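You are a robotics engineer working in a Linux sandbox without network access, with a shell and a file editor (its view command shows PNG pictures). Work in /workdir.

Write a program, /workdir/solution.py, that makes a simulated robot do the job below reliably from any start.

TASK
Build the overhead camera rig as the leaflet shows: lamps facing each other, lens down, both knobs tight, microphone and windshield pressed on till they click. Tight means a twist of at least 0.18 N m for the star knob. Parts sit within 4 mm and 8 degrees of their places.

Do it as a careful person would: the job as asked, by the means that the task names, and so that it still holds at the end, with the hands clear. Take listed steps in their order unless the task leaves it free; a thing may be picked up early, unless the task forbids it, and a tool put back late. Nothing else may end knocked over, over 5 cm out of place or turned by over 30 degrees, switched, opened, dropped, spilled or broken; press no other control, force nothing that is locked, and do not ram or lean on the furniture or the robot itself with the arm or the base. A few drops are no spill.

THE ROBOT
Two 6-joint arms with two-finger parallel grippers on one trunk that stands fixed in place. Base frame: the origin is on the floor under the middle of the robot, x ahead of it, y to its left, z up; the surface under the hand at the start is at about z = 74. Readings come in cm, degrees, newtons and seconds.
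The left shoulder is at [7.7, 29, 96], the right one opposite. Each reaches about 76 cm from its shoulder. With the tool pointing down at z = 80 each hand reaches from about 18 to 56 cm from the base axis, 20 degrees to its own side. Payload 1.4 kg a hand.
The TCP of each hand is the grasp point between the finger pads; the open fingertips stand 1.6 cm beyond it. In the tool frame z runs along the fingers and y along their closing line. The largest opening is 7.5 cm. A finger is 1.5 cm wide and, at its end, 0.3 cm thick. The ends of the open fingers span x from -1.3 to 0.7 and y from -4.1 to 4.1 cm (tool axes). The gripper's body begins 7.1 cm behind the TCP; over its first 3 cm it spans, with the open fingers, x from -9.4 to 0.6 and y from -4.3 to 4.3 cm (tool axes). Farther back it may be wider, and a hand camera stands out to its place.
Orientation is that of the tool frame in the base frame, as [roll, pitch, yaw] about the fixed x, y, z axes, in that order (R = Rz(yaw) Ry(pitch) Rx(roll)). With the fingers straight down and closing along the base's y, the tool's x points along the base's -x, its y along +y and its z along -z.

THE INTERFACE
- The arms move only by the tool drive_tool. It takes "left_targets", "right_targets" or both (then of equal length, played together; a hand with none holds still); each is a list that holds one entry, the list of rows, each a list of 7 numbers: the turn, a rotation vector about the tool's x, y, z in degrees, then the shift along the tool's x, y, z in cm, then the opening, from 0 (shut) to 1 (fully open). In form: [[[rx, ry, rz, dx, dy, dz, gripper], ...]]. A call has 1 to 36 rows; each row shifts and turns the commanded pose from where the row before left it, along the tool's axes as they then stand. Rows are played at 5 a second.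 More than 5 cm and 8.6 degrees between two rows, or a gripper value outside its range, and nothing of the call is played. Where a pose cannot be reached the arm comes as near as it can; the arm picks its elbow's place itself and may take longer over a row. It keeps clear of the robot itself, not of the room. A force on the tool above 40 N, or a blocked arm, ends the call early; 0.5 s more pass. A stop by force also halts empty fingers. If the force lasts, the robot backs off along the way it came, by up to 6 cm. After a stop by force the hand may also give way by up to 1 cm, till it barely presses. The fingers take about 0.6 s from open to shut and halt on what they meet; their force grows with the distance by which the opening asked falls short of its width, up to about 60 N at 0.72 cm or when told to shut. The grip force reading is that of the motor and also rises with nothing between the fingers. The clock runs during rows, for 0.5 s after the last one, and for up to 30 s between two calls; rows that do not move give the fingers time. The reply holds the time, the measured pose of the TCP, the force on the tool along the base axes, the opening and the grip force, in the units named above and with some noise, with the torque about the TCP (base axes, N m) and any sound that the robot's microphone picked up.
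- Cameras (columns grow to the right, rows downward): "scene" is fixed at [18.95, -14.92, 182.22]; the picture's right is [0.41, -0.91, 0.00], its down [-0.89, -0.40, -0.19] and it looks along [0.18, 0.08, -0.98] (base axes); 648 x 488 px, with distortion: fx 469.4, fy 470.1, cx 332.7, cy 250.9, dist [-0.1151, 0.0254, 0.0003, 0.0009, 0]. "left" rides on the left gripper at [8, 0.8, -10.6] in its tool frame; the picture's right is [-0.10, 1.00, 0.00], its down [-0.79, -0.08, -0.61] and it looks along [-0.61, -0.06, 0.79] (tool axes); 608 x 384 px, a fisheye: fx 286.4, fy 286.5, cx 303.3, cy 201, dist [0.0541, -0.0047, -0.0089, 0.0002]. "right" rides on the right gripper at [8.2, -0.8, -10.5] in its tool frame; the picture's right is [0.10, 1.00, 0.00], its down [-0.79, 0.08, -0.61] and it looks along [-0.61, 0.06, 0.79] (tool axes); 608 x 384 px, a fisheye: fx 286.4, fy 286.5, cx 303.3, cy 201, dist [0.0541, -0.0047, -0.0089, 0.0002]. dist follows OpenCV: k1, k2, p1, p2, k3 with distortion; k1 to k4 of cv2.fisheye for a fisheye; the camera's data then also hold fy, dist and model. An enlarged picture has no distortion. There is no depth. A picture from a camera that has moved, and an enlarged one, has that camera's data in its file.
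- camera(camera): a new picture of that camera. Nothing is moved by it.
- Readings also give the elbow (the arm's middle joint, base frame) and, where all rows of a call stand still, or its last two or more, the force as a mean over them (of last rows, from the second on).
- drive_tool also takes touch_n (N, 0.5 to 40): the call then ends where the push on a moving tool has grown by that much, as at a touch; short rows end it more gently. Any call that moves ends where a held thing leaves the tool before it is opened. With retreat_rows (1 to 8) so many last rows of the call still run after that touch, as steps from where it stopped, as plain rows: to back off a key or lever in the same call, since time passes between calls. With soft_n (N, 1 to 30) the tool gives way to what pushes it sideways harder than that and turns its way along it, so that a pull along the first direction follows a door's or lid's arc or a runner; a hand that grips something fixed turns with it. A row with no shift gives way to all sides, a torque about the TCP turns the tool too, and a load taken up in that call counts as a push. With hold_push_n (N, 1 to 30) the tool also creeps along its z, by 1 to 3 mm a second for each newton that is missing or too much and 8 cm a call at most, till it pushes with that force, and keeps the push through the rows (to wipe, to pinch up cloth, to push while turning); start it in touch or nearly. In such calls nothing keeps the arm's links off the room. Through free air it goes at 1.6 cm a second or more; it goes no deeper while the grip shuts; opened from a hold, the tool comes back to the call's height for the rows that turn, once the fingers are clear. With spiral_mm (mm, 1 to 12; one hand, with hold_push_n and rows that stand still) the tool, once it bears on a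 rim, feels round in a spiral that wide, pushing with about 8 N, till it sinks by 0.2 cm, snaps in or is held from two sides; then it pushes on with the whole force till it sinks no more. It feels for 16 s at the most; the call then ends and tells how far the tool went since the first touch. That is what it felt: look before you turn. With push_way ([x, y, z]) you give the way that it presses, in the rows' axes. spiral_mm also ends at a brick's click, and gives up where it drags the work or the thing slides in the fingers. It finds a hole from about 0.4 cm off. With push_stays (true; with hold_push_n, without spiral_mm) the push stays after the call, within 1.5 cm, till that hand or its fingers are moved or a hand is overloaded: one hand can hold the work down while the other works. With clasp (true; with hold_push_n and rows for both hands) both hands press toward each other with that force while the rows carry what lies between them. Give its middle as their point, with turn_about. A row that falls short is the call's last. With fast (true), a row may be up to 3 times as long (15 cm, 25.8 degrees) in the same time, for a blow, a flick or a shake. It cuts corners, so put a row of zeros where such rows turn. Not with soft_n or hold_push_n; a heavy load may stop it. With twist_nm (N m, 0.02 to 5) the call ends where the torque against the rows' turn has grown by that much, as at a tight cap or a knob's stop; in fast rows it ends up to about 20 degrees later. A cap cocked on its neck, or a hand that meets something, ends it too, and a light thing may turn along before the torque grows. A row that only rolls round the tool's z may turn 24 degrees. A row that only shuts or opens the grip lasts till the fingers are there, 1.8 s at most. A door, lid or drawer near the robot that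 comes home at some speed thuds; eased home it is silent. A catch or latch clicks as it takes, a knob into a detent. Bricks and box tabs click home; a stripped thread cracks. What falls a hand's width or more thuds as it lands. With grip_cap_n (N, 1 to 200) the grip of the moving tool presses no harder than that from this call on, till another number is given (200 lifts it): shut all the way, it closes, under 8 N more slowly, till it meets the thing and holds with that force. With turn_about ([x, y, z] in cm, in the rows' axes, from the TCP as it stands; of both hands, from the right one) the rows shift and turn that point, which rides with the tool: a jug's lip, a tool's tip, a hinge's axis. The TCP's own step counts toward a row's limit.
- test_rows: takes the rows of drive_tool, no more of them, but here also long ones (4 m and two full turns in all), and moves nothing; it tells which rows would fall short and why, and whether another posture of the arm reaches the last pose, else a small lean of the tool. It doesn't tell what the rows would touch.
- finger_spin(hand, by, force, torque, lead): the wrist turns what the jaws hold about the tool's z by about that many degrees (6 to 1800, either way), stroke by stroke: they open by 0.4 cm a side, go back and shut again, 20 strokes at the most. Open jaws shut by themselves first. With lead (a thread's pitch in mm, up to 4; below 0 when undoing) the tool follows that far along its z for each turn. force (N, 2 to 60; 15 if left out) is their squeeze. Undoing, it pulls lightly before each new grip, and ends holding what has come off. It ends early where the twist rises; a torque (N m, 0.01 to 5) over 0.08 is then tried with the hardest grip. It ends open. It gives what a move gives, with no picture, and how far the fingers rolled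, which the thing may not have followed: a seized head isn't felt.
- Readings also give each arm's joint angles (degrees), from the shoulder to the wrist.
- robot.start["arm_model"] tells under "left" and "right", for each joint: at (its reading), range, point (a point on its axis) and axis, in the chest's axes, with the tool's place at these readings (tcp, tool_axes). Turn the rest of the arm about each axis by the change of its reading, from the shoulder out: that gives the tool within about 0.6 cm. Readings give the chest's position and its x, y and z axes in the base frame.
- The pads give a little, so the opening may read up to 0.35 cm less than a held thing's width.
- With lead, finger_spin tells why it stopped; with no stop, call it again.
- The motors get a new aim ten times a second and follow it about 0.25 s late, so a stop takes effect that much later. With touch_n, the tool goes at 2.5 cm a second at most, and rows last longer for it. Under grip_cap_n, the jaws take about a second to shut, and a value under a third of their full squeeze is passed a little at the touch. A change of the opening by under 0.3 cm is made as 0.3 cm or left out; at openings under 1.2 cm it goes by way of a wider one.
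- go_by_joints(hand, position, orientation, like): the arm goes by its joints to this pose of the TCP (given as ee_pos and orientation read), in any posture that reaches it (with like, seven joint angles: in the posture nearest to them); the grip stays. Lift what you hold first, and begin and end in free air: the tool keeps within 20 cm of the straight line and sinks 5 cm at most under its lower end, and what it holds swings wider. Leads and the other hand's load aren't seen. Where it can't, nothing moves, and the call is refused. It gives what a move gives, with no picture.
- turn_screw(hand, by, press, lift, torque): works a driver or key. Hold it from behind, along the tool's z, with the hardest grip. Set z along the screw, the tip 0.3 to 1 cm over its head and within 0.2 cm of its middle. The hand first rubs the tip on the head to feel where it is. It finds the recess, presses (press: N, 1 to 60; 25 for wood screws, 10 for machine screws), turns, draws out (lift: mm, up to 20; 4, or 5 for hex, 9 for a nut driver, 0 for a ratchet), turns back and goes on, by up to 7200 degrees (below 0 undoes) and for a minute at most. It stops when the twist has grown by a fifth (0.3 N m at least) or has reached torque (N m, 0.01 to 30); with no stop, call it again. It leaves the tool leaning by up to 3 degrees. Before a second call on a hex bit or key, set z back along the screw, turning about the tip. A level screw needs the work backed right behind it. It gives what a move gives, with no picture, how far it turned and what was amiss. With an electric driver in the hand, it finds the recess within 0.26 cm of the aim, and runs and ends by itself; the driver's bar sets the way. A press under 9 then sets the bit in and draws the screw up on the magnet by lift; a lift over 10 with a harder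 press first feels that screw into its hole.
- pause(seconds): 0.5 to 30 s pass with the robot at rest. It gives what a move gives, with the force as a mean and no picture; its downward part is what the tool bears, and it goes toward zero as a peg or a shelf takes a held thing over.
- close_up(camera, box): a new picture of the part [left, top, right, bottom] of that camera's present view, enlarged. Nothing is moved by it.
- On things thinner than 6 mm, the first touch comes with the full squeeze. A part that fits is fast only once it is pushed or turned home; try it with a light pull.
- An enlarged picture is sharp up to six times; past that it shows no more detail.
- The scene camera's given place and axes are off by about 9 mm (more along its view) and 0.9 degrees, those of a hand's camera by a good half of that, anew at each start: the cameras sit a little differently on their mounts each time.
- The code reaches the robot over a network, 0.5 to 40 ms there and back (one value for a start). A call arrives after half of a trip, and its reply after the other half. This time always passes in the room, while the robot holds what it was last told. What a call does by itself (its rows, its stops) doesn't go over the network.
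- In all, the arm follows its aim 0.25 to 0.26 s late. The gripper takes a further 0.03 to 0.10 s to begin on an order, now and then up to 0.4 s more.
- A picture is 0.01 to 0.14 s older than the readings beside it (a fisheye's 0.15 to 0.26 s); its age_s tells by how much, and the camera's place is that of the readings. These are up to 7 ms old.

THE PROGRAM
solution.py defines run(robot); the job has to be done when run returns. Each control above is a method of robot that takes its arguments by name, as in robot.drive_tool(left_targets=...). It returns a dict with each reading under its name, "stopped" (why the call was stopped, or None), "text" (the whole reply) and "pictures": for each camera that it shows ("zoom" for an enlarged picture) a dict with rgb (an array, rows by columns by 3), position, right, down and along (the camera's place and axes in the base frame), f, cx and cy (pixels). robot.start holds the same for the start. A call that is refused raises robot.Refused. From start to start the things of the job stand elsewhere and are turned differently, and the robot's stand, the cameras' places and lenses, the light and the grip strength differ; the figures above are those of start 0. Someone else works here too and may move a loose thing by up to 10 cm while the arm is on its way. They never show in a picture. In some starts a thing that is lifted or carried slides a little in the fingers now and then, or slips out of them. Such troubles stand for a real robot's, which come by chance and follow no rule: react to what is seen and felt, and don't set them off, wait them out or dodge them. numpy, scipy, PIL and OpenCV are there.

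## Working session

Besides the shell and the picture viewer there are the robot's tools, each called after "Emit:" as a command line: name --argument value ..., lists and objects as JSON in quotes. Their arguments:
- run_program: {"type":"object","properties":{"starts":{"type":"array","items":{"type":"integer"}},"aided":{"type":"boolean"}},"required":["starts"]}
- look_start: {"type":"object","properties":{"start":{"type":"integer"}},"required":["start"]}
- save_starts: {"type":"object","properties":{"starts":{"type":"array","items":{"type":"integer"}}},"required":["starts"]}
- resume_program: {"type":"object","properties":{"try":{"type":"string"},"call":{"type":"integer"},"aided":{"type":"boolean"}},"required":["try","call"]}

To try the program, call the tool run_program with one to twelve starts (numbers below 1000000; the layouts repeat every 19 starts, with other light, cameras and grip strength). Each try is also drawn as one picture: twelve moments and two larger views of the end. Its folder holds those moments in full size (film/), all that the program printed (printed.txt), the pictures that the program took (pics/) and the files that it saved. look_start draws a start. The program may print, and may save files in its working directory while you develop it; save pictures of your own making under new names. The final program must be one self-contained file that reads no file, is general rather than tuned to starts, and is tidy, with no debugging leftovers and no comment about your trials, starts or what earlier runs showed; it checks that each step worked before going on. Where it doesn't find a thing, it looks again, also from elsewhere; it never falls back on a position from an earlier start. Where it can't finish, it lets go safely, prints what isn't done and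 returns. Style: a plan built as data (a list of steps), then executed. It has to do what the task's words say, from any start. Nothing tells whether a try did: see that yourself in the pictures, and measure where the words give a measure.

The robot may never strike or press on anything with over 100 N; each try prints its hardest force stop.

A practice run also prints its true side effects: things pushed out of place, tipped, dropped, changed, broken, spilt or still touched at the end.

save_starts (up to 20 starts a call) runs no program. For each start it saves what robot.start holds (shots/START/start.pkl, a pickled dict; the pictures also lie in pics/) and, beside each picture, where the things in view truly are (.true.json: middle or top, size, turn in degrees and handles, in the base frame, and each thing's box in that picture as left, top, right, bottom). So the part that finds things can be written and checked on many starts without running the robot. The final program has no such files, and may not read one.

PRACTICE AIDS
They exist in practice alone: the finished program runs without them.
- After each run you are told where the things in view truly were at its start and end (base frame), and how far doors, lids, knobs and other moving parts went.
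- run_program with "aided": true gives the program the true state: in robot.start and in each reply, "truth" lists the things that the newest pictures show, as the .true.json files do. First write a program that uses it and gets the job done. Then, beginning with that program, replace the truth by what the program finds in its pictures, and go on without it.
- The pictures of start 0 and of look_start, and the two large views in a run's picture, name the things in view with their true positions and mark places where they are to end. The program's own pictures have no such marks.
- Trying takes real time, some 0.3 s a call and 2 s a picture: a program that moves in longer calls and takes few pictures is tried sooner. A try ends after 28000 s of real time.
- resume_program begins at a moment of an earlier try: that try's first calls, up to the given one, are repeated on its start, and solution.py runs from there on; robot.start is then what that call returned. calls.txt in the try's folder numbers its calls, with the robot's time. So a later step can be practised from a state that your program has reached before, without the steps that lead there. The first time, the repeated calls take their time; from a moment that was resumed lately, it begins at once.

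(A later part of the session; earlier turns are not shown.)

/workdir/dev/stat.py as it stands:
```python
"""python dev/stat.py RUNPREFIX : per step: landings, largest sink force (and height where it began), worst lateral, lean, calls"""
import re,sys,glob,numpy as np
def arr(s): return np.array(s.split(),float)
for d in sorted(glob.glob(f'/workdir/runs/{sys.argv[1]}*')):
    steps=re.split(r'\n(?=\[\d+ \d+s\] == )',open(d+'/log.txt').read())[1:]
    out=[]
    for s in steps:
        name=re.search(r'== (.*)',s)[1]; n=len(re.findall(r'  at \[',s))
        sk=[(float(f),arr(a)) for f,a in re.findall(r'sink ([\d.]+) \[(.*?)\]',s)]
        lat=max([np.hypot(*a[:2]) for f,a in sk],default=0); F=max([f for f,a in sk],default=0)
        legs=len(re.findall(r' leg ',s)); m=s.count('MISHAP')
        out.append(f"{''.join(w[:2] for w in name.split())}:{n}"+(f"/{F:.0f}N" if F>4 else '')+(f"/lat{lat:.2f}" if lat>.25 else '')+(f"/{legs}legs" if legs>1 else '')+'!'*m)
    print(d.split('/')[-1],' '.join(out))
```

Emit:
run_program --starts '[170,171,172,173,175,176,180,182,183,184,187,188]'

```text
start 170: the program ran to its end; ended at 1750 s after 1288 calls; force stops 0; side effects: none; picture: runs/036_start170/film.png
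truly, at the start (base frame, cm): square post middle [54.6, 17.7, 83.0], turned -70.0 degrees; video lamp middle [36.3, 17.4, 78.0], turned -2.0 degrees; orange filter middle [54.4, -38.8, 77.5], turned -101.0 degrees; square post middle [56.8, 11.5, 83.0], turned -70.0 degrees; video lamp middle [71.3, -18.3, 78.0], turned -33.0 degrees; blue filter middle [55.7, -32.3, 77.5], turned -101.0 degrees; cross bar middle [42.3, -4.6, 74.5], turned -93.0 degrees; camera cradle middle [51.8, -47.7, 75.2], turned -84.0 degrees; little camera middle [53.0, 34.3, 75.9], turned -77.0 degrees; star knob middle [47.7, 24.9, 75.0], turned 85.0 degrees; star knob middle [47.3, 19.4, 75.0], turned -96.0 degrees; microphone middle [43.2, -34.6, 75.1], turned -78.0 degrees; windshield middle [70.5, -28.8, 75.5], turned -34.0 degrees; cork candle holder middle [45.0, 61.5, 75.4], turned -90.0 degrees; filter block middle [55.2, -35.6, 75.1], turned -101.0 degrees; cork candle holder middle [53.0, 61.5, 75.4], turned -90.0 degrees
truly, at the end (base frame, cm): square post middle [58.3, 2.0, 84.0], turned -91.0 degrees; video lamp middle [50.9, 1.0, 79.6], turned 0.0 degrees; orange filter middle [50.9, 0.2, 82.6], turned -179.0 degrees; square post middle [58.3, -23.9, 84.0], turned -91.0 degrees; video lamp middle [50.9, -23.0, 79.6], turned -179.0 degrees; blue filter middle [50.9, -22.1, 82.6], turned -178.0 degrees; cross bar middle [58.2, -11.0, 91.1], turned -90.0 degrees; camera cradle middle [58.2, -11.0, 91.8], turned -90.0 degrees; little camera middle [58.2, -10.9, 92.9], turned -90.0 degrees; star knob middle [58.3, 2.0, 92.6], turned 39.0 degrees; star knob middle [58.3, -23.9, 92.6], turned -111.0 degrees; microphone middle [63.1, -18.0, 78.6], turned -41.0 degrees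; windshield middle [63.1, -18.0, 81.3], turned -155.0 degrees; filter block middle [54.9, -35.5, 75.1], turned -100.0 degrees; post block middle [55.3, 14.7, 75.4], turned -70.0 degrees; white candle middle [63.0, 45.8, 78.7], turned -90.0 degrees
microphone: the arm was stopped: stopped in row 9 (right hand): the held thing left the tool; the commanded pose is now the measured one
cross bar: the cross bar is no longer where it was
The rig is built.

start 171: the program ran to its end; ended at 1627 s after 1260 calls; force stops 0; side effects: none; picture: runs/036_start171/film.png
truly, at the start (base frame, cm): square post middle [57.0, 11.4, 83.0], turned -84.0 degrees; video lamp middle [32.7, 11.2, 78.0], turned 32.0 degrees; orange filter middle [48.1, -40.7, 77.5], turned -82.0 degrees; square post middle [57.7, 4.8, 83.0], turned -84.0 degrees; video lamp middle [56.9, -16.0, 78.0], turned 56.0 degrees; blue filter middle [47.2, -34.2, 77.5], turned -82.0 degrees; cross bar middle [23.4, -6.0, 74.5], turned -83.0 degrees; camera cradle middle [25.1, -43.1, 75.2], turned 150.0 degrees; little camera middle [23.2, 28.0, 75.9], turned -18.0 degrees; star knob middle [41.3, 12.7, 75.0], turned 179.0 degrees; star knob middle [56.0, -3.4, 75.0], turned 31.0 degrees; microphone middle [55.0, -40.6, 75.1], turned -25.0 degrees; windshield middle [25.3, -28.1, 75.5], turned -116.0 degrees; rig base middle [41.5, -11.0, 76.7], turned -90.0 degrees; filter block middle [47.8, -37.4, 75.1], turned -82.0 degrees; post block middle [57.4, 8.1, 75.4], turned -84.0 degrees
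truly, at the end (base frame, cm): square post middle [43.3, 2.0, 84.0], turned -91.0 degrees; video lamp middle [35.9, 1.0, 79.6], turned -1.0 degrees; orange filter middle [35.9, 0.2, 82.6], turned -1.0 degrees; square post middle [43.3, -24.0, 84.0], turned -1.0 degrees; video lamp middle [35.9, -23.0, 79.6], turned 180.0 degrees; blue filter middle [35.9, -22.1, 82.6], turned 0.0 degrees; cross bar middle [43.3, -11.0, 91.1], turned -90.0 degrees; camera cradle middle [43.3, -11.0, 91.8], turned 91.0 degrees; little camera middle [43.3, -11.0, 92.9], turned -89.0 degrees; star knob middle [43.3, 2.0, 92.6], turned -155.0 degrees; star knob middle [43.3, -24.0, 92.6], turned -33.0 degrees; microphone middle [48.1, -18.0, 78.6], turned -111.0 degrees; windshield middle [48.1, -18.0, 81.3], turned 105.0 degrees; white candle middle [48.0, 45.8, 78.7], turned -90.0 degrees; filter block middle [47.6, -37.4, 75.1], turned -82.0 degrees; red candle middle [48.0, 49.4, 78.7], turned -90.0 degrees
cross bar: the fingers missed the cross bar
cross bar: the fingers missed the cross bar
cross bar: the cross bar does not sit right
cross bar: the cross bar does not go home
The rig is built.

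start 172: the program ran to its end; ended at 1432 s after 1032 calls; force stops 0; side effects: none; picture: runs/036_start172/film.png
truly, at the start (base frame, cm): square post middle [46.8, 28.6, 83.0], turned -80.0 degrees; video lamp middle [30.0, 10.1, 78.0], turned 59.0 degrees; orange filter middle [52.2, -36.5, 77.5], turned -99.0 degrees; square post middle [48.0, 22.1, 83.0], turned -80.0 degrees; video lamp middle [35.8, -33.8, 78.0], turned 171.0 degrees; blue filter middle [53.3, -30.0, 77.5], turned -99.0 degrees; cross bar middle [28.8, -11.7, 74.5], turned 107.0 degrees; camera cradle middle [62.0, -26.1, 75.2], turned -170.0 degrees; little camera middle [60.5, 16.8, 75.9], turned 9.0 degrees; star knob middle [32.8, 25.3, 75.0], turned 110.0 degrees; star knob middle [35.7, 31.7, 75.0], turned -144.0 degrees; microphone middle [28.7, -34.7, 75.1], turned 74.0 degrees; windshield middle [42.6, -36.6, 75.5], turned -9.0 degrees; post block middle [47.4, 25.3, 75.4], turned -80.0 degrees; rig base middle [46.5, -6.0, 76.7], turned -90.0 degrees; white candle middle [53.0, 50.8, 78.7], turned -90.0 degrees
truly, at the end (base frame, cm): square post middle [48.3, 7.0, 84.0], turned -92.0 degrees; video lamp middle [40.9, 6.0, 79.6], turned 0.0 degrees; orange filter middle [40.9, 5.2, 82.6], turned -180.0 degrees; square post middle [48.3, -19.0, 84.0], turned -1.0 degrees; video lamp middle [40.9, -18.0, 79.6], turned -179.0 degrees; blue filter middle [40.9, -17.2, 82.6], turned 180.0 degrees; cross bar middle [48.3, -6.1, 91.1], turned -90.0 degrees; camera cradle middle [48.2, -6.0, 91.8], turned -90.0 degrees; little camera middle [48.3, -6.1, 92.9], turned -90.0 degrees; star knob middle [48.3, -19.0, 92.6], turned 87.0 degrees; star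 knob middle [48.3, 7.0, 92.6], turned -115.0 degrees; microphone middle [53.1, -13.0, 78.6], turned -120.0 degrees; windshield middle [53.1, -13.0, 81.3], turned -137.0 degrees; post block middle [47.2, 24.9, 75.4], turned -80.0 degrees; filter block middle [52.5, -33.2, 75.1], turned -100.0 degrees; white candle middle [53.0, 50.8, 78.7], turned -90.0 degrees
cross bar: the cross bar is no longer where it was
The rig is built.

start 173: the program ran to its end; ended at 1648 s after 1207 calls; force stops 0; side effects: none; picture: runs/036_start173/film.png
truly, at the start (base frame, cm): square post middle [65.5, 6.1, 83.0], turned -103.0 degrees; video lamp middle [35.7, 9.7, 78.0], turned 73.0 degrees; orange filter middle [58.4, -50.2, 77.5], turned -59.0 degrees; square post middle [64.0, -0.3, 83.0], turned -103.0 degrees; video lamp middle [46.0, -61.4, 78.0], turned 79.0 degrees; blue filter middle [54.9, -44.6, 77.5], turned -59.0 degrees; cross bar middle [32.8, -22.0, 74.5], turned 87.0 degrees; camera cradle middle [35.1, -59.1, 75.2], turned 109.0 degrees; little camera middle [36.7, 21.1, 75.9], turned -10.0 degrees; star knob middle [62.5, 13.9, 75.0], turned 118.0 degrees; star knob middle [41.3, 0.7, 75.0], turned 154.0 degrees; microphone middle [37.5, -44.2, 75.1], turned -113.0 degrees; windshield middle [45.8, -53.0, 75.5], turned 123.0 degrees; rig base middle [46.5, -21.0, 76.7], turned -90.0 degrees; filter block middle [56.8, -47.3, 75.1], turned -59.0 degrees; post block middle [64.8, 2.9, 75.4], turned -103.0 degrees
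truly, at the end (base frame, cm): square post middle [48.3, -8.0, 84.0], turned 179.0 degrees; video lamp middle [40.9, -9.0, 79.6], turned 0.0 degrees; orange filter middle [40.9, -9.8, 82.6], turned 0.0 degrees; square post middle [48.3, -34.0, 84.0], turned 179.0 degrees; video lamp middle [40.9, -33.0, 79.6], turned -180.0 degrees; blue filter middle [40.9, -32.2, 82.6], turned 0.0 degrees; cross bar middle [48.3, -21.0, 91.1], turned -90.0 degrees; camera cradle middle [48.2, -21.0, 91.8], turned -90.0 degrees; little camera middle [48.2, -21.1, 92.9], turned -90.0 degrees; star knob middle [48.3, -8.0, 92.6], turned 40.0 degrees; star knob middle [48.3, -34.0, 92.6], turned 76.0 degrees; microphone middle [53.1, -28.0, 78.6], turned -138.0 degrees; windshield middle [53.1, -28.0, 81.3], turned 111.0 degrees; white candle middle [53.0, 35.8, 78.7], turned -90.0 degrees; red candle middle [53.0, 39.4, 78.7], turned -90.0 degrees; cork candle holder middle [35.0, 51.5, 75.4], turned -90.0 degrees
cradle: the fingers missed the cradle
cradle: the cradle is no longer where it was
The rig is built.

start 175: the program ran to its end; ended at 1257 s after 881 calls; force stops 0; side effects: none; picture: runs/036_start175/film.png
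truly, at the start (base frame, cm): square post middle [41.7, 22.3, 83.0], turned -94.0 degrees; video lamp middle [56.6, 3.5, 78.0], turned 111.0 degrees; orange filter middle [38.7, -35.3, 77.5], turned -86.0 degrees; square post middle [41.2, 15.7, 83.0], turned -94.0 degrees; video lamp middle [23.4, -33.5, 78.0], turned 137.0 degrees; blue filter middle [38.3, -28.7, 77.5], turned -86.0 degrees; cross bar middle [27.2, 10.4, 74.5], turned 88.0 degrees; camera cradle middle [56.4, -35.0, 75.2], turned -20.0 degrees; little camera middle [53.1, 20.7, 75.9], turned -87.0 degrees; star knob middle [24.7, 35.8, 75.0], turned -148.0 degrees; star knob middle [54.8, 11.1, 75.0], turned 33.0 degrees; microphone middle [43.0, -46.2, 75.1], turned -18.0 degrees; windshield middle [38.7, -52.9, 75.5], turned 2.0 degrees; filter block middle [38.6, -32.0, 75.1], turned -86.0 degrees; post block middle [41.4, 19.0, 75.4], turned -94.0 degrees; rig base middle [41.5, -6.0, 76.7], turned -90.0 degrees
truly, at the end (base frame, cm): square post middle [43.3, 7.0, 84.0], turned -91.0 degrees; video lamp middle [35.9, 6.0, 79.6], turned 0.0 degrees; orange filter middle [35.9, 5.2, 82.6], turned 1.0 degrees; square post middle [43.3, -19.0, 84.0], turned -92.0 degrees; video lamp middle [35.9, -18.0, 79.6], turned -180.0 degrees; blue filter middle [35.9, -17.2, 82.6], turned 0.0 degrees; cross bar middle [43.3, -6.1, 91.1], turned 90.0 degrees; camera cradle middle [43.3, -6.0, 91.8], turned 90.0 degrees; little camera middle [43.4, -6.1, 92.9], turned -90.0 degrees; star knob middle [43.3, 7.0, 92.6], turned -164.0 degrees; star knob middle [43.3, -19.0, 92.6], turned -29.0 degrees; microphone middle [48.1, -13.0, 78.6], turned -70.0 degrees; windshield middle [48.1, -13.0,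 81.3], turned -114.0 degrees; filter block middle [38.8, -31.9, 75.1], turned -86.0 degrees; post block middle [41.3, 19.0, 75.4], turned -94.0 degrees; white candle middle [48.0, 50.8, 78.7], turned -90.0 degrees
The rig is built.

start 176: the program ran to its end; ended at 1317 s after 959 calls; force stops 0; side effects: none; picture: runs/036_start176/film.png
truly, at the start (base frame, cm): square post middle [45.6, 36.6, 83.0], turned -72.0 degrees; video lamp middle [35.4, 37.8, 78.0], turned 88.0 degrees; orange filter middle [49.1, -26.4, 77.5], turned -119.0 degrees; square post middle [47.6, 30.3, 83.0], turned -72.0 degrees; video lamp middle [47.6, -34.5, 78.0], turned -146.0 degrees; blue filter middle [52.3, -20.6, 77.5], turned -119.0 degrees; cross bar middle [25.9, -7.6, 74.5], turned -86.0 degrees; camera cradle middle [27.3, -34.0, 75.2], turned 123.0 degrees; little camera middle [32.3, 27.7, 75.9], turned -85.0 degrees; star knob middle [32.7, 51.6, 75.0], turned -44.0 degrees; star knob middle [54.8, -7.2, 75.0], turned 73.0 degrees; microphone middle [60.7, -1.6, 75.1], turned -88.0 degrees; windshield middle [54.3, -13.2, 75.5], turned -10.0 degrees; post block middle [46.6, 33.5, 75.4], turned -72.0 degrees; filter block middle [50.8, -23.5, 75.1], turned -119.0 degrees; rig base middle [41.5, 4.0, 76.7], turned -90.0 degrees
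truly, at the end (base frame, cm): square post middle [43.3, 17.0, 84.0], turned -91.0 degrees; video lamp middle [35.9, 16.0, 79.6], turned 0.0 degrees; orange filter middle [35.9, 15.2, 82.6], turned 180.0 degrees; square post middle [43.3, -9.0, 84.0], turned 178.0 degrees; video lamp middle [35.9, -8.0, 79.6], turned -179.0 degrees; blue filter middle [35.9, -7.2, 82.6], turned -180.0 degrees; cross bar middle [43.3, 3.9, 91.1], turned -90.0 degrees; camera cradle middle [43.3, 3.9, 91.8], turned 89.0 degrees; little camera middle [43.3, 3.9, 92.9], turned -91.0 degrees; star knob middle [43.3, 17.0, 92.6], turned -150.0 degrees; star knob middle [43.3, -9.0, 92.6], turned -8.0 degrees; microphone middle [48.1, -3.0, 78.6], turned 141.0 degrees; windshield middle [48.1, -3.0, 81.3], turned -168.0 degrees; post block middle [46.3, 33.4, 75.4], turned -73.0 degrees; filter block middle [50.5, -23.5, 75.1], turned -119.0 degrees; white candle middle [48.0, 60.8, 78.7], turned -90.0 degrees
left knob: the star knob is no longer where it was
The rig is built.

start 180: the program ran to its end; ended at 508 s after 456 calls; force stops 0; side effects: none; picture: runs/036_start180/film.png
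truly, at the start (base frame, cm): square post middle [45.4, 33.5, 83.0], turned -97.0 degrees; video lamp middle [37.1, 42.4, 78.0], turned 86.0 degrees; orange filter middle [39.7, -28.7, 77.5], turned -124.0 degrees; square post middle [44.5, 27.0, 83.0], turned -97.0 degrees; video lamp middle [61.6, 0.1, 78.0], turned -11.0 degrees; blue filter middle [43.3, -23.2, 77.5], turned -124.0 degrees; cross bar middle [30.1, 15.7, 74.5], turned -89.0 degrees; camera cradle middle [30.7, -40.4, 75.2], turned -142.0 degrees; little camera middle [53.6, 29.1, 75.9], turned 81.0 degrees; star knob middle [62.2, 10.7, 75.0], turned 121.0 degrees; star knob middle [31.2, 35.2, 75.0], turned 8.0 degrees; microphone middle [30.8, -24.8, 75.1], turned 142.0 degrees; windshield middle [61.9, -8.7, 75.5], turned 176.0 degrees; filter block middle [41.6, -26.0, 75.1], turned -124.0 degrees; post block middle [44.9, 30.2, 75.4], turned -97.0 degrees; rig base middle [46.5, -1.0, 76.7], turned -90.0 degrees
truly, at the end (base frame, cm): square post middle [45.4, 33.5, 83.0], turned -97.0 degrees; video lamp middle [40.9, 11.0, 79.6], turned 0.0 degrees; orange filter middle [32.0, -8.1, 74.1], turned -88.0 degrees; square post middle [44.5, 27.0, 83.0], turned -97.0 degrees; video lamp middle [40.9, -13.0, 79.6], turned -180.0 degrees; blue filter middle [40.9, -12.1, 82.6], turned 180.0 degrees; cross bar middle [30.1, 15.7, 74.5], turned -89.0 degrees; camera cradle middle [30.7, -40.4, 75.2], turned -142.0 degrees; little camera middle [53.6, 29.1, 75.9], turned 81.0 degrees; star knob middle [62.2, 10.7, 75.0], turned 121.0 degrees; star knob middle [31.2, 35.2, 75.0], turned 8.0 degrees; microphone middle [53.1, -8.0, 78.6], turned -118.0 degrees; windshield middle [53.1,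 -8.0, 81.3], turned 130.0 degrees; filter block middle [41.1, -25.9, 75.1], turned -123.0 degrees; post block middle [44.9, 30.2, 75.4], turned -97.0 degrees; white candle middle [53.0, 55.8, 78.7], turned -90.0 degrees
orange filter: the hand has met something
orange filter: the orange filter cannot be put there as it is held
orange filter: the orange filter cannot be put there as it is held
orange filter: the orange filter cannot be put there as it is held
orange filter: the orange filter cannot be put there as it is held
orange filter: the orange filter cannot be put there as it is held
orange filter: the orange filter cannot be put there as it is held
orange filter: the orange filter cannot be put there as it is held
Not done: orange filter, right post, left post, cross bar, right knob, left knob, cradle, camera

start 182: the program ran to its end; ended at 1447 s after 1051 calls; force stops 0; side effects: none; picture: runs/036_start182/film.png
truly, at the start (base frame, cm): square post middle [64.3, 27.3, 83.0], turned -106.0 degrees; video lamp middle [40.1, 20.2, 78.0], turned -154.0 degrees; orange filter middle [53.7, -41.0, 77.5], turned -102.0 degrees; square post middle [62.5, 21.0, 83.0], turned -106.0 degrees; video lamp middle [37.3, -20.6, 78.0], turned -36.0 degrees; blue filter middle [55.1, -34.5, 77.5], turned -102.0 degrees; cross bar middle [33.7, -0.2, 74.5], turned -92.0 degrees; camera cradle middle [45.8, -37.8, 75.2], turned -92.0 degrees; little camera middle [34.9, 36.9, 75.9], turned 61.0 degrees; star knob middle [31.5, 22.5, 75.0], turned 133.0 degrees; star knob middle [66.0, 8.0, 75.0], turned 143.0 degrees; microphone middle [63.5, -28.0, 75.1], turned -155.0 degrees; windshield middle [44.1, -28.5, 75.5], turned 125.0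 degrees; filter block middle [54.5, -37.8, 75.1], turned -102.0 degrees; rig base middle [51.5, -6.0, 76.7], turned -90.0 degrees; post block middle [63.4, 24.1, 75.4], turned -106.0 degrees
truly, at the end (base frame, cm): square post middle [53.3, 7.0, 84.0], turned -91.0 degrees; video lamp middle [45.9, 6.0, 79.6], turned 0.0 degrees; orange filter middle [45.9, 5.2, 82.6], turned 0.0 degrees; square post middle [53.3, -19.0, 84.0], turned 179.0 degrees; video lamp middle [45.9, -18.0, 79.6], turned -179.0 degrees; blue filter middle [45.9, -17.2, 82.6], turned 180.0 degrees; cross bar middle [53.2, -5.9, 91.1], turned -90.0 degrees; camera cradle middle [53.2, -5.9, 91.8], turned -90.0 degrees; little camera middle [53.1, -5.9, 92.9], turned -90.0 degrees; star knob middle [53.3, 7.0, 92.6], turned -144.0 degrees; star knob middle [53.3, -19.0, 92.6], turned -48.0 degrees; microphone middle [58.1, -13.0, 78.6], turned 126.0 degrees; windshield middle [58.1, -13.0, 81.3], turned 178.0 degrees; filter block middle [54.5, -37.8, 75.1], turned -101.0 degrees; white candle middle [58.0, 50.8, 78.7], turned -90.0 degrees; red candle middle [58.0, 54.4, 78.7], turned -90.0 degrees
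The rig is built.

start 183: the program ran to its end; ended at 1525 s after 1120 calls; force stops 0; side effects: none; picture: runs/036_start183/film.png
truly, at the start (base frame, cm): square post middle [44.1, 19.6, 83.0], turned -68.0 degrees; video lamp middle [30.2, 7.2, 78.0], turned -55.0 degrees; orange filter middle [50.9, -42.6, 77.5], turned -101.0 degrees; square post middle [46.6, 13.5, 83.0], turned -68.0 degrees; video lamp middle [34.7, -51.0, 78.0], turned -58.0 degrees; blue filter middle [52.2, -36.1, 77.5], turned -101.0 degrees; cross bar middle [27.5, -18.9, 74.5], turned -88.0 degrees; camera cradle middle [41.0, -37.4, 75.2], turned 71.0 degrees; little camera middle [50.5, 27.6, 75.9], turned -91.0 degrees; star knob middle [31.8, 14.4, 75.0], turned 105.0 degrees; star knob middle [32.3, 21.8, 75.0], turned 130.0 degrees; microphone middle [27.6, -41.6, 75.1], turned -166.0 degrees; windshield middle [63.5, -25.5, 75.5], turned -113.0 degrees; cork candle holder middle [35.0, 61.5, 75.4], turned -90.0 degrees; cork candle holder middle [43.0, 61.5, 75.4], turned -90.0 degrees; white candle middle [53.0, 45.8, 78.7], turned -90.0 degrees
truly, at the end (base frame, cm): square post middle [48.3, 2.0, 84.0], turned -91.0 degrees; video lamp middle [40.9, 1.0, 79.6], turned 0.0 degrees; orange filter middle [40.9, 0.2, 82.6], turned 1.0 degrees; square post middle [48.3, -24.0, 84.0], turned -91.0 degrees; video lamp middle [40.9, -23.0, 79.6], turned -180.0 degrees; blue filter middle [40.9, -22.2, 82.6], turned 0.0 degrees; cross bar middle [48.4, -11.0, 91.1], turned -90.0 degrees; camera cradle middle [48.4, -11.0, 91.8], turned 88.0 degrees; little camera middle [48.4, -11.0, 92.9], turned -92.0 degrees; star knob middle [48.3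, -24.0, 92.6], turned 71.0 degrees; star knob middle [48.3, 2.0, 92.6], turned 61.0 degrees; microphone middle [53.1, -18.0, 78.6], turned 113.0 degrees; windshield middle [53.1, -18.0, 81.3], turned 111.0 degrees; white candle middle [53.0, 45.8, 78.7], turned -90.0 degrees; filter block middle [52.2, -39.8, 75.1], turned -101.0 degrees; post block middle [45.1, 16.4, 75.4], turned -69.0 degrees
orange filter: the orange filter is no longer where it was
cross bar: the cross bar is no longer where it was
The rig is built.

start 184: the program ran to its end; ended at 1384 s after 969 calls; force stops 0; side effects: none; picture: runs/036_start184/film.png
truly, at the start (base frame, cm): square post middle [45.8, 25.0, 83.0], turned -63.0 degrees; video lamp middle [55.8, 40.0, 78.0], turned 96.0 degrees; orange filter middle [53.9, -33.6, 77.5], turned -84.0 degrees; square post middle [48.9, 19.1, 83.0], turned -63.0 degrees; video lamp middle [61.8, -30.6, 78.0], turned -163.0 degrees; blue filter middle [53.2, -27.0, 77.5], turned -84.0 degrees; cross bar middle [30.7, -11.1, 74.5], turned -88.0 degrees; camera cradle middle [37.7, -37.3, 75.2], turned 175.0 degrees; little camera middle [28.6, 14.5, 75.9], turned 116.0 degrees; star knob middle [63.8, -6.0, 75.0], turned 13.0 degrees; star knob middle [60.3, 2.2, 75.0], turned -67.0 degrees; microphone middle [43.5, -30.2, 75.1], turned -144.0 degrees; windshield middle [41.0, -44.2, 75.5], turned 34.0 degrees; post block middle [47.4, 22.1, 75.4], turned -63.0 degrees; rig base middle [46.5, -6.0, 76.7], turned -90.0 degrees; filter block middle [53.7, -30.3, 75.1], turned -84.0 degrees
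truly, at the end (base frame, cm): square post middle [48.3, 7.0, 84.0], turned -91.0 degrees; video lamp middle [40.9, 6.0, 79.6], turned 1.0 degrees; orange filter middle [40.9, 5.2, 82.6], turned 2.0 degrees; square post middle [48.3, -19.0, 84.0], turned -1.0 degrees; video lamp middle [40.9, -18.0, 79.6], turned 180.0 degrees; blue filter middle [40.9, -17.2, 82.6], turned -179.0 degrees; cross bar middle [48.2, -6.0, 91.1], turned 90.0 degrees; camera cradle middle [48.3, -6.0, 91.8], turned 90.0 degrees; little camera middle [48.3, -6.0, 92.9], turned 91.0 degrees; star knob middle [48.3, -19.0, 92.6], turned 26.0 degrees; star knob middle [48.3, 6.9, 92.6], turned -29.0 degrees; microphone middle [53.1, -13.0, 78.6], turned 129.0 degrees; windshield middle [53.1, -13.0, 81.3], turned -123.0 degrees; post block middle [47.0, 21.8, 75.4], turned -65.0 degrees; filter block middle [53.3, -30.4, 75.1], turned -83.0 degrees; white candle middle [53.0, 50.8, 78.7], turned -90.0 degrees
right knob: there is no free way for the arm
The rig is built.

start 187: the program ran to its end; ended at 1427 s after 996 calls; force stops 0; side effects: none; picture: runs/036_start187/film.png
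truly, at the start (base frame, cm): square post middle [59.2, 27.8, 83.0], turned -98.0 degrees; video lamp middle [50.0, 15.4, 78.0], turned -85.0 degrees; orange filter middle [54.9, -36.5, 77.5], turned -113.0 degrees; square post middle [58.4, 21.3, 83.0], turned -98.0 degrees; video lamp middle [51.7, -49.3, 78.0], turned -143.0 degrees; blue filter middle [57.5, -30.4, 77.5], turned -113.0 degrees; cross bar middle [30.7, -6.6, 74.5], turned 90.0 degrees; camera cradle middle [37.8, -30.4, 75.2], turned -28.0 degrees; little camera middle [51.0, 35.5, 75.9], turned 148.0 degrees; star knob middle [60.2, -8.2, 75.0], turned -133.0 degrees; star knob middle [41.9, 18.2, 75.0], turned 11.0 degrees; microphone middle [38.2, -42.4, 75.1], turned -152.0 degrees; windshield middle [39.3, -51.2, 75.5], turned -148.0 degrees; cork candle holder middle [35.0, 66.5, 75.4], turned -90.0 degrees; white candle middle [53.0, 50.8, 78.7], turned -90.0 degrees; red candle middle [53.0, 54.4, 78.7], turned -90.0 degrees
truly, at the end (base frame, cm): square post middle [48.3, 7.0, 84.0], turned -91.0 degrees; video lamp middle [40.9, 6.0, 79.6], turned -1.0 degrees; orange filter middle [40.9, 5.2, 82.6], turned -180.0 degrees; square post middle [48.3, -19.0, 84.0], turned 179.0 degrees; video lamp middle [40.9, -18.0, 79.6], turned -180.0 degrees; blue filter middle [40.9, -17.2, 82.6], turned -180.0 degrees; cross bar middle [48.2, -6.0, 91.1], turned -90.0 degrees; camera cradle middle [48.3, -6.0, 91.8], turned -89.0 degrees; little camera middle [48.2, -6.0, 92.9], turned 91.0 degrees; star knob middle [48.3, -19.0, 92.6], turned 169.0 degrees; star knob middle [48.3, 7.0, 92.6], turned -31.0 degrees; microphone middle [53.1, -13.0, 78.6], turned -121.0 degrees; windshield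 middle [53.1, -13.0, 81.3], turned 143.0 degrees; white candle middle [53.0, 50.8, 78.7], turned -90.0 degrees; filter block middle [56.0, -33.4, 75.1], turned -113.0 degrees; red candle middle [53.0, 54.4, 78.7], turned -90.0 degrees
The rig is built.

start 188: the program ran to its end; ended at 1624 s after 1238 calls; force stops 0; side effects: none; picture: runs/036_start188/film.png
truly, at the start (base frame, cm): square post middle [55.5, 22.9, 83.0], turned -117.0 degrees; video lamp middle [38.1, 19.9, 78.0], turned -24.0 degrees; orange filter middle [55.5, -33.3, 77.5], turned -86.0 degrees; square post middle [52.5, 17.0, 83.0], turned -117.0 degrees; video lamp middle [77.3, -28.5, 78.0], turned -99.0 degrees; blue filter middle [55.0, -26.7, 77.5], turned -86.0 degrees; cross bar middle [35.5, -15.9, 74.5], turned 79.0 degrees; camera cradle middle [37.0, -39.3, 75.2], turned 32.0 degrees; little camera middle [60.2, 33.2, 75.9], turned -16.0 degrees; star knob middle [38.2, 11.8, 75.0], turned 101.0 degrees; star knob middle [66.0, -5.7, 75.0], turned -80.0 degrees; microphone middle [46.0, -31.8, 75.1], turned -40.0 degrees; windshield middle [66.2, -21.0, 75.5], turned -49.0 degrees; post block middle [54.0, 19.9, 75.4], turned -117.0 degrees; rig base middle [51.5, -6.0, 76.7], turned -90.0 degrees; filter block middle [55.4, -30.0, 75.1], turned -86.0 degrees
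truly, at the end (base frame, cm): square post middle [53.3, 7.0, 84.0], turned -92.0 degrees; video lamp middle [45.9, 6.0, 79.6], turned -1.0 degrees; orange filter middle [45.9, 5.2, 82.6], turned 0.0 degrees; square post middle [53.3, -19.0, 84.0], turned 179.0 degrees; video lamp middle [45.9, -18.0, 79.6], turned -180.0 degrees; blue filter middle [45.9, -17.2, 82.6], turned -180.0 degrees; cross bar middle [53.2, -6.0, 91.1], turned -90.0 degrees; camera cradle middle [53.3, -6.1, 91.8], turned -90.0 degrees; little camera middle [53.3, -6.1, 92.9], turned -90.0 degrees; star knob middle [53.3, 7.0, 92.6], turned 35.0 degrees; star knob middle [53.3, -19.0, 92.6], turned -168.0 degrees; microphone middle [58.1, -13.0, 78.6], turned 152.0 degrees; windshield middle [58.1, -13.0, 81.3], turned -147.0 degrees; filter block middle [55.1, -30.0, 75.1], turned -86.0 degrees; post block middle [53.7, 19.8, 75.4], turned -116.0 degrees; white candle middle [58.0, 50.8, 78.7], turned -90.0 degrees
right knob: the star knob is no longer where it was
The rig is built.
```

```bash
cd /workdir && python dev/stat.py 036 && awk '/== orange filter/{f=1} f' runs/036_start180/log.txt | grep -v "lash\|lookout\|checkpoint" | cut -c1-220 | head -50
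```

```text
036_start170 mi:1/18N/lat0.25/2legs! wi:1/18N/2legs rila:1/2legs lela:1 blfi:1/7N orfi:1/7N ripo:1 lepo:2 crba:1/2legs! rikn:2 lekn:1 cr:1 ca:1/lat0.28/2legs
036_start171 mi:3/18N/lat0.38/2legs wi:1/11N/lat0.36/2legs rila:1/12N/lat0.25 lela:2 blfi:1/7N orfi:1/7N ripo:1 lepo:1 crba:6/10N/lat0.38/5legs!!!! rikn:2 lekn:1 cr:1 ca:1/2legs
036_start172 mi:1/18N/lat0.25 wi:1/18N/2legs rila:2 lela:1 blfi:2/7N orfi:2/7N ripo:1 lepo:1 crba:1/2legs! rikn:3 lekn:3 cr:1/5N ca:1
036_start173 mi:5/18N/lat0.29/2legs wi:1/18N/lat0.39 rila:2/12N/lat0.29 lela:1/14N/lat0.38 blfi:1/7N orfi:1/7N ripo:2 lepo:1 crba:3 rikn:3 lekn:3 cr:1/5N/3legs!! ca:1
036_start175 mi:2/18N/lat0.64/2legs wi:1/11N rila:1 lela:2 blfi:1/7N orfi:1 ripo:1 lepo:1 crba:1 rikn:1 lekn:2/2legs cr:1 ca:1/5N
036_start176 mi:2/18N/lat0.42 wi:1/11N/2legs rila:1 lela:1 blfi:3 orfi:1/7N ripo:2 lepo:1 crba:1 rikn:1 lekn:2/2legs! cr:1/2legs ca:1/5N
036_start180 mi:1/11N wi:1/18N/lat0.43 rila:1/2legs lela:1 blfi:1/17N/lat0.48 orfi:0!!!!!!!!
036_start182 mi:1/18N/lat0.28/2legs wi:1/11N/2legs rila:1 lela:1 blfi:1/7N orfi:1 ripo:1 lepo:2 crba:2 rikn:1/2legs lekn:1 cr:1 ca:1/2legs
036_start183 mi:1/18N/lat0.50/2legs wi:1/11N rila:1 lela:1/12N blfi:1 orfi:1/7N! ripo:1 lepo:1 crba:4/2legs! rikn:1 lekn:1 cr:1 ca:1
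036_start184 mi:1/18N/lat0.25 wi:1/11N rila:2/12N/lat0.28 lela:2 blfi:2 orfi:1 ripo:1 lepo:2 crba:1 rikn:1/2legs! lekn:3 cr:1/6N ca:1
036_start187 mi:1/18N/lat0.32 wi:1/11N/2legs rila:1/12N lela:1 blfi:1/17N/lat0.37 orfi:2 ripo:1/10N/lat0.26 lepo:1 crba:2/8N rikn:1 lekn:3 cr:1/6N ca:1/5N
036_start188 mi:1/18N/lat0.39/2legs wi:2/18N/2legs rila:1/2legs lela:1 blfi:1/7N orfi:5/7N ripo:1 lepo:1 crba:1/2legs! rikn:2 lekn:1 cr:1/5N ca:1/6N/lat0.26
[311 336s] == orange filter
[314 343s]    locate right 0.93 [ 0.09  0.07 -0.11  0.02 -0.19 -0.01]
[315 343s]    measure orange filter [0.82 0.8  0.9 ] 0.82 moved [-0.02 -0.18 -0.01  1.11 -0.42  0.39] right [-0.   -0.   -0.   -0.01  0.02  0.01]
[315 343s]    leg right 3.15 width 0.3 lean 19.88 20.0 hold [-0.14  0.    6.21] via None
[318 347s]    locate right 0.83 [ 0.28  0.06 -0.3   0.1  -0.01 -0.16]
[319 347s]    measure orange filter [0.88 0.84 0.73] 0.88 moved [ 0.03  0.07 -0.    0.66  0.18  0.15] right [-0.15  0.02  0.19 -0.07 -0.16 -0.08]
[320 349s]       settle [-1.27  0.36  2.69] 0.98 [ 0.2 -0.5  0.4]
[321 350s]       settle [1.96 0.04 2.41] 0.79 [-0.4 -0.4  0.1]
[322 351s]       settle [ 1.96 -0.19  1.75] 0.76 [ 1.6 -0.3  0. ]
[323 352s]       settle [ 0.27 -0.64 -0.16] 0.2 [ 1.7 -0.8  0.2]
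[324 354s]    shut 0.21 for 0.3
[325 356s]    best pose 1.64
[326 360s]    >> right hand out of reach, approached as far as the arm can: row 13 (row 13: the arm can't take that pose from this posture; short by 1.1 cm and 1.0 degrees)
[328 362s]    locate left 0.89 [ 0.4   0.01 -0.4  -0.02 -0.31  0.07]
[330 362s]    locate right 0.33 [ 0.14 -0.46  0.37  0.11  0.41 -0.13]
[331 362s]       trials [0.52 0.52 0.51 0.74]
[331 362s]    measure orange filter [0.67 0.91 0.9 ] 0.67 moved [-1.83 -0.05  0.26  0.24  0.62  1.23] left [-0.17 -0.07  0.07 -0.    0.28  0.05] right [ 0.13 -0.41  0.35  0.49 -0.08 -0.08]
[332 366s]       settle [-1.48  4.18  1.88] 0.55 [-1.2 -1.7 -0.3]
[333 367s]       settle [-0.46  1.2   1.63] 0.36 [-0.7 -2.3 -1. ]
[337 367s]    measure orange filter [0.75 0.91 0.89] 0.6 moved [ 0.04  0.01  0.06  0.16  0.39 -0.26] left [-0.01  0.05  0.06  0.08 -0.01  0.02] right [ 0.   -0.1   0.04 -0.32  0.06  0.26]
[337 367s]    line up 0.9 [ 0.03 -0.01  4.63  0.21 -0.26 -0.15] [ 0.08 -0.17  0.    0.98  0.59 -0.35]
[338 369s]       settle [0.08 5.85 6.73] 0.79 [ 5.1  7.3 -0.2]
[339 370s]       settle [3.37 0.9  0.26] 0.13 [ 0.7  0.8 -1. ]
[340 371s]       settle [1.44 3.01 2.53] 0.48 [1.1 1.  0. ]
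[341 372s]       settle [1.84 1.57 0.49] 0.2 [-0.8 -0.2 -0.7]
[345 372s]    measure orange filter [0.75 0.91 0.88] 0.67 moved [-0.   -0.   -0.03 -0.03 -0.02 -0.06] left [-0.01  0.02  0.02  0.04  0.02  0.  ] right [ 0.1  -0.07  0.01 -0.08  0.06 -0.01]
[345 372s]    line up 0.6 [-0.22 -0.09  4.45  0.2   0.02  0.02] [-0.1  -0.08 -0.07  0.07  0.02  0.45]
[346 374s]       settle [3.38 4.65 4.2 ] 0.36 [ 0.6  1.8 -0.3]
[347 375s]       settle [ 2.49  1.57 -8.19] 1.25 [-0.5 -1.5  0.5]
[348 375s]    >> right hand out of reach, approached as far as the arm can: row 1 (row 1: the arm can't take that pose from this posture; short by 0.5 cm and 1.0 degrees)
[348 375s]       settle [ 2.49  1.57 -8.19] 1.25 [ 0.  -1.1  1. ]
[349 377s]       blocked [ 13.53   9.53 -14.01] [2.7 2.  0.8]
[349 377s] MISHAP the hand has met something
[349 377s]    best pose inf
[349 377s]    best pose inf
[349 377s] MISHAP the orange filter cannot be put there as it is held
[349 377s]    best pose inf
[349 377s]    best pose inf
[383 417s]    rig 0.86 0.76 [-0.01 -0.02 -0.   -0.    0.    0.03]
[383 417s]    best pose inf
[383 417s]    best pose inf
[383 417s] MISHAP the orange filter cannot be put there as it is held
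[383 417s]    best pose inf
[383 417s]    best pose inf
[383 417s] MISHAP the orange filter cannot be put there as it is held
[383 417s]    best pose inf
[383 417s]    best pose inf
[417 456s]    rig 0.86 0.68 [ 0.01  0.02 -0.   -0.    0.   -0.06]
[417 456s]    best pose inf
[417 456s]    best pose inf
```

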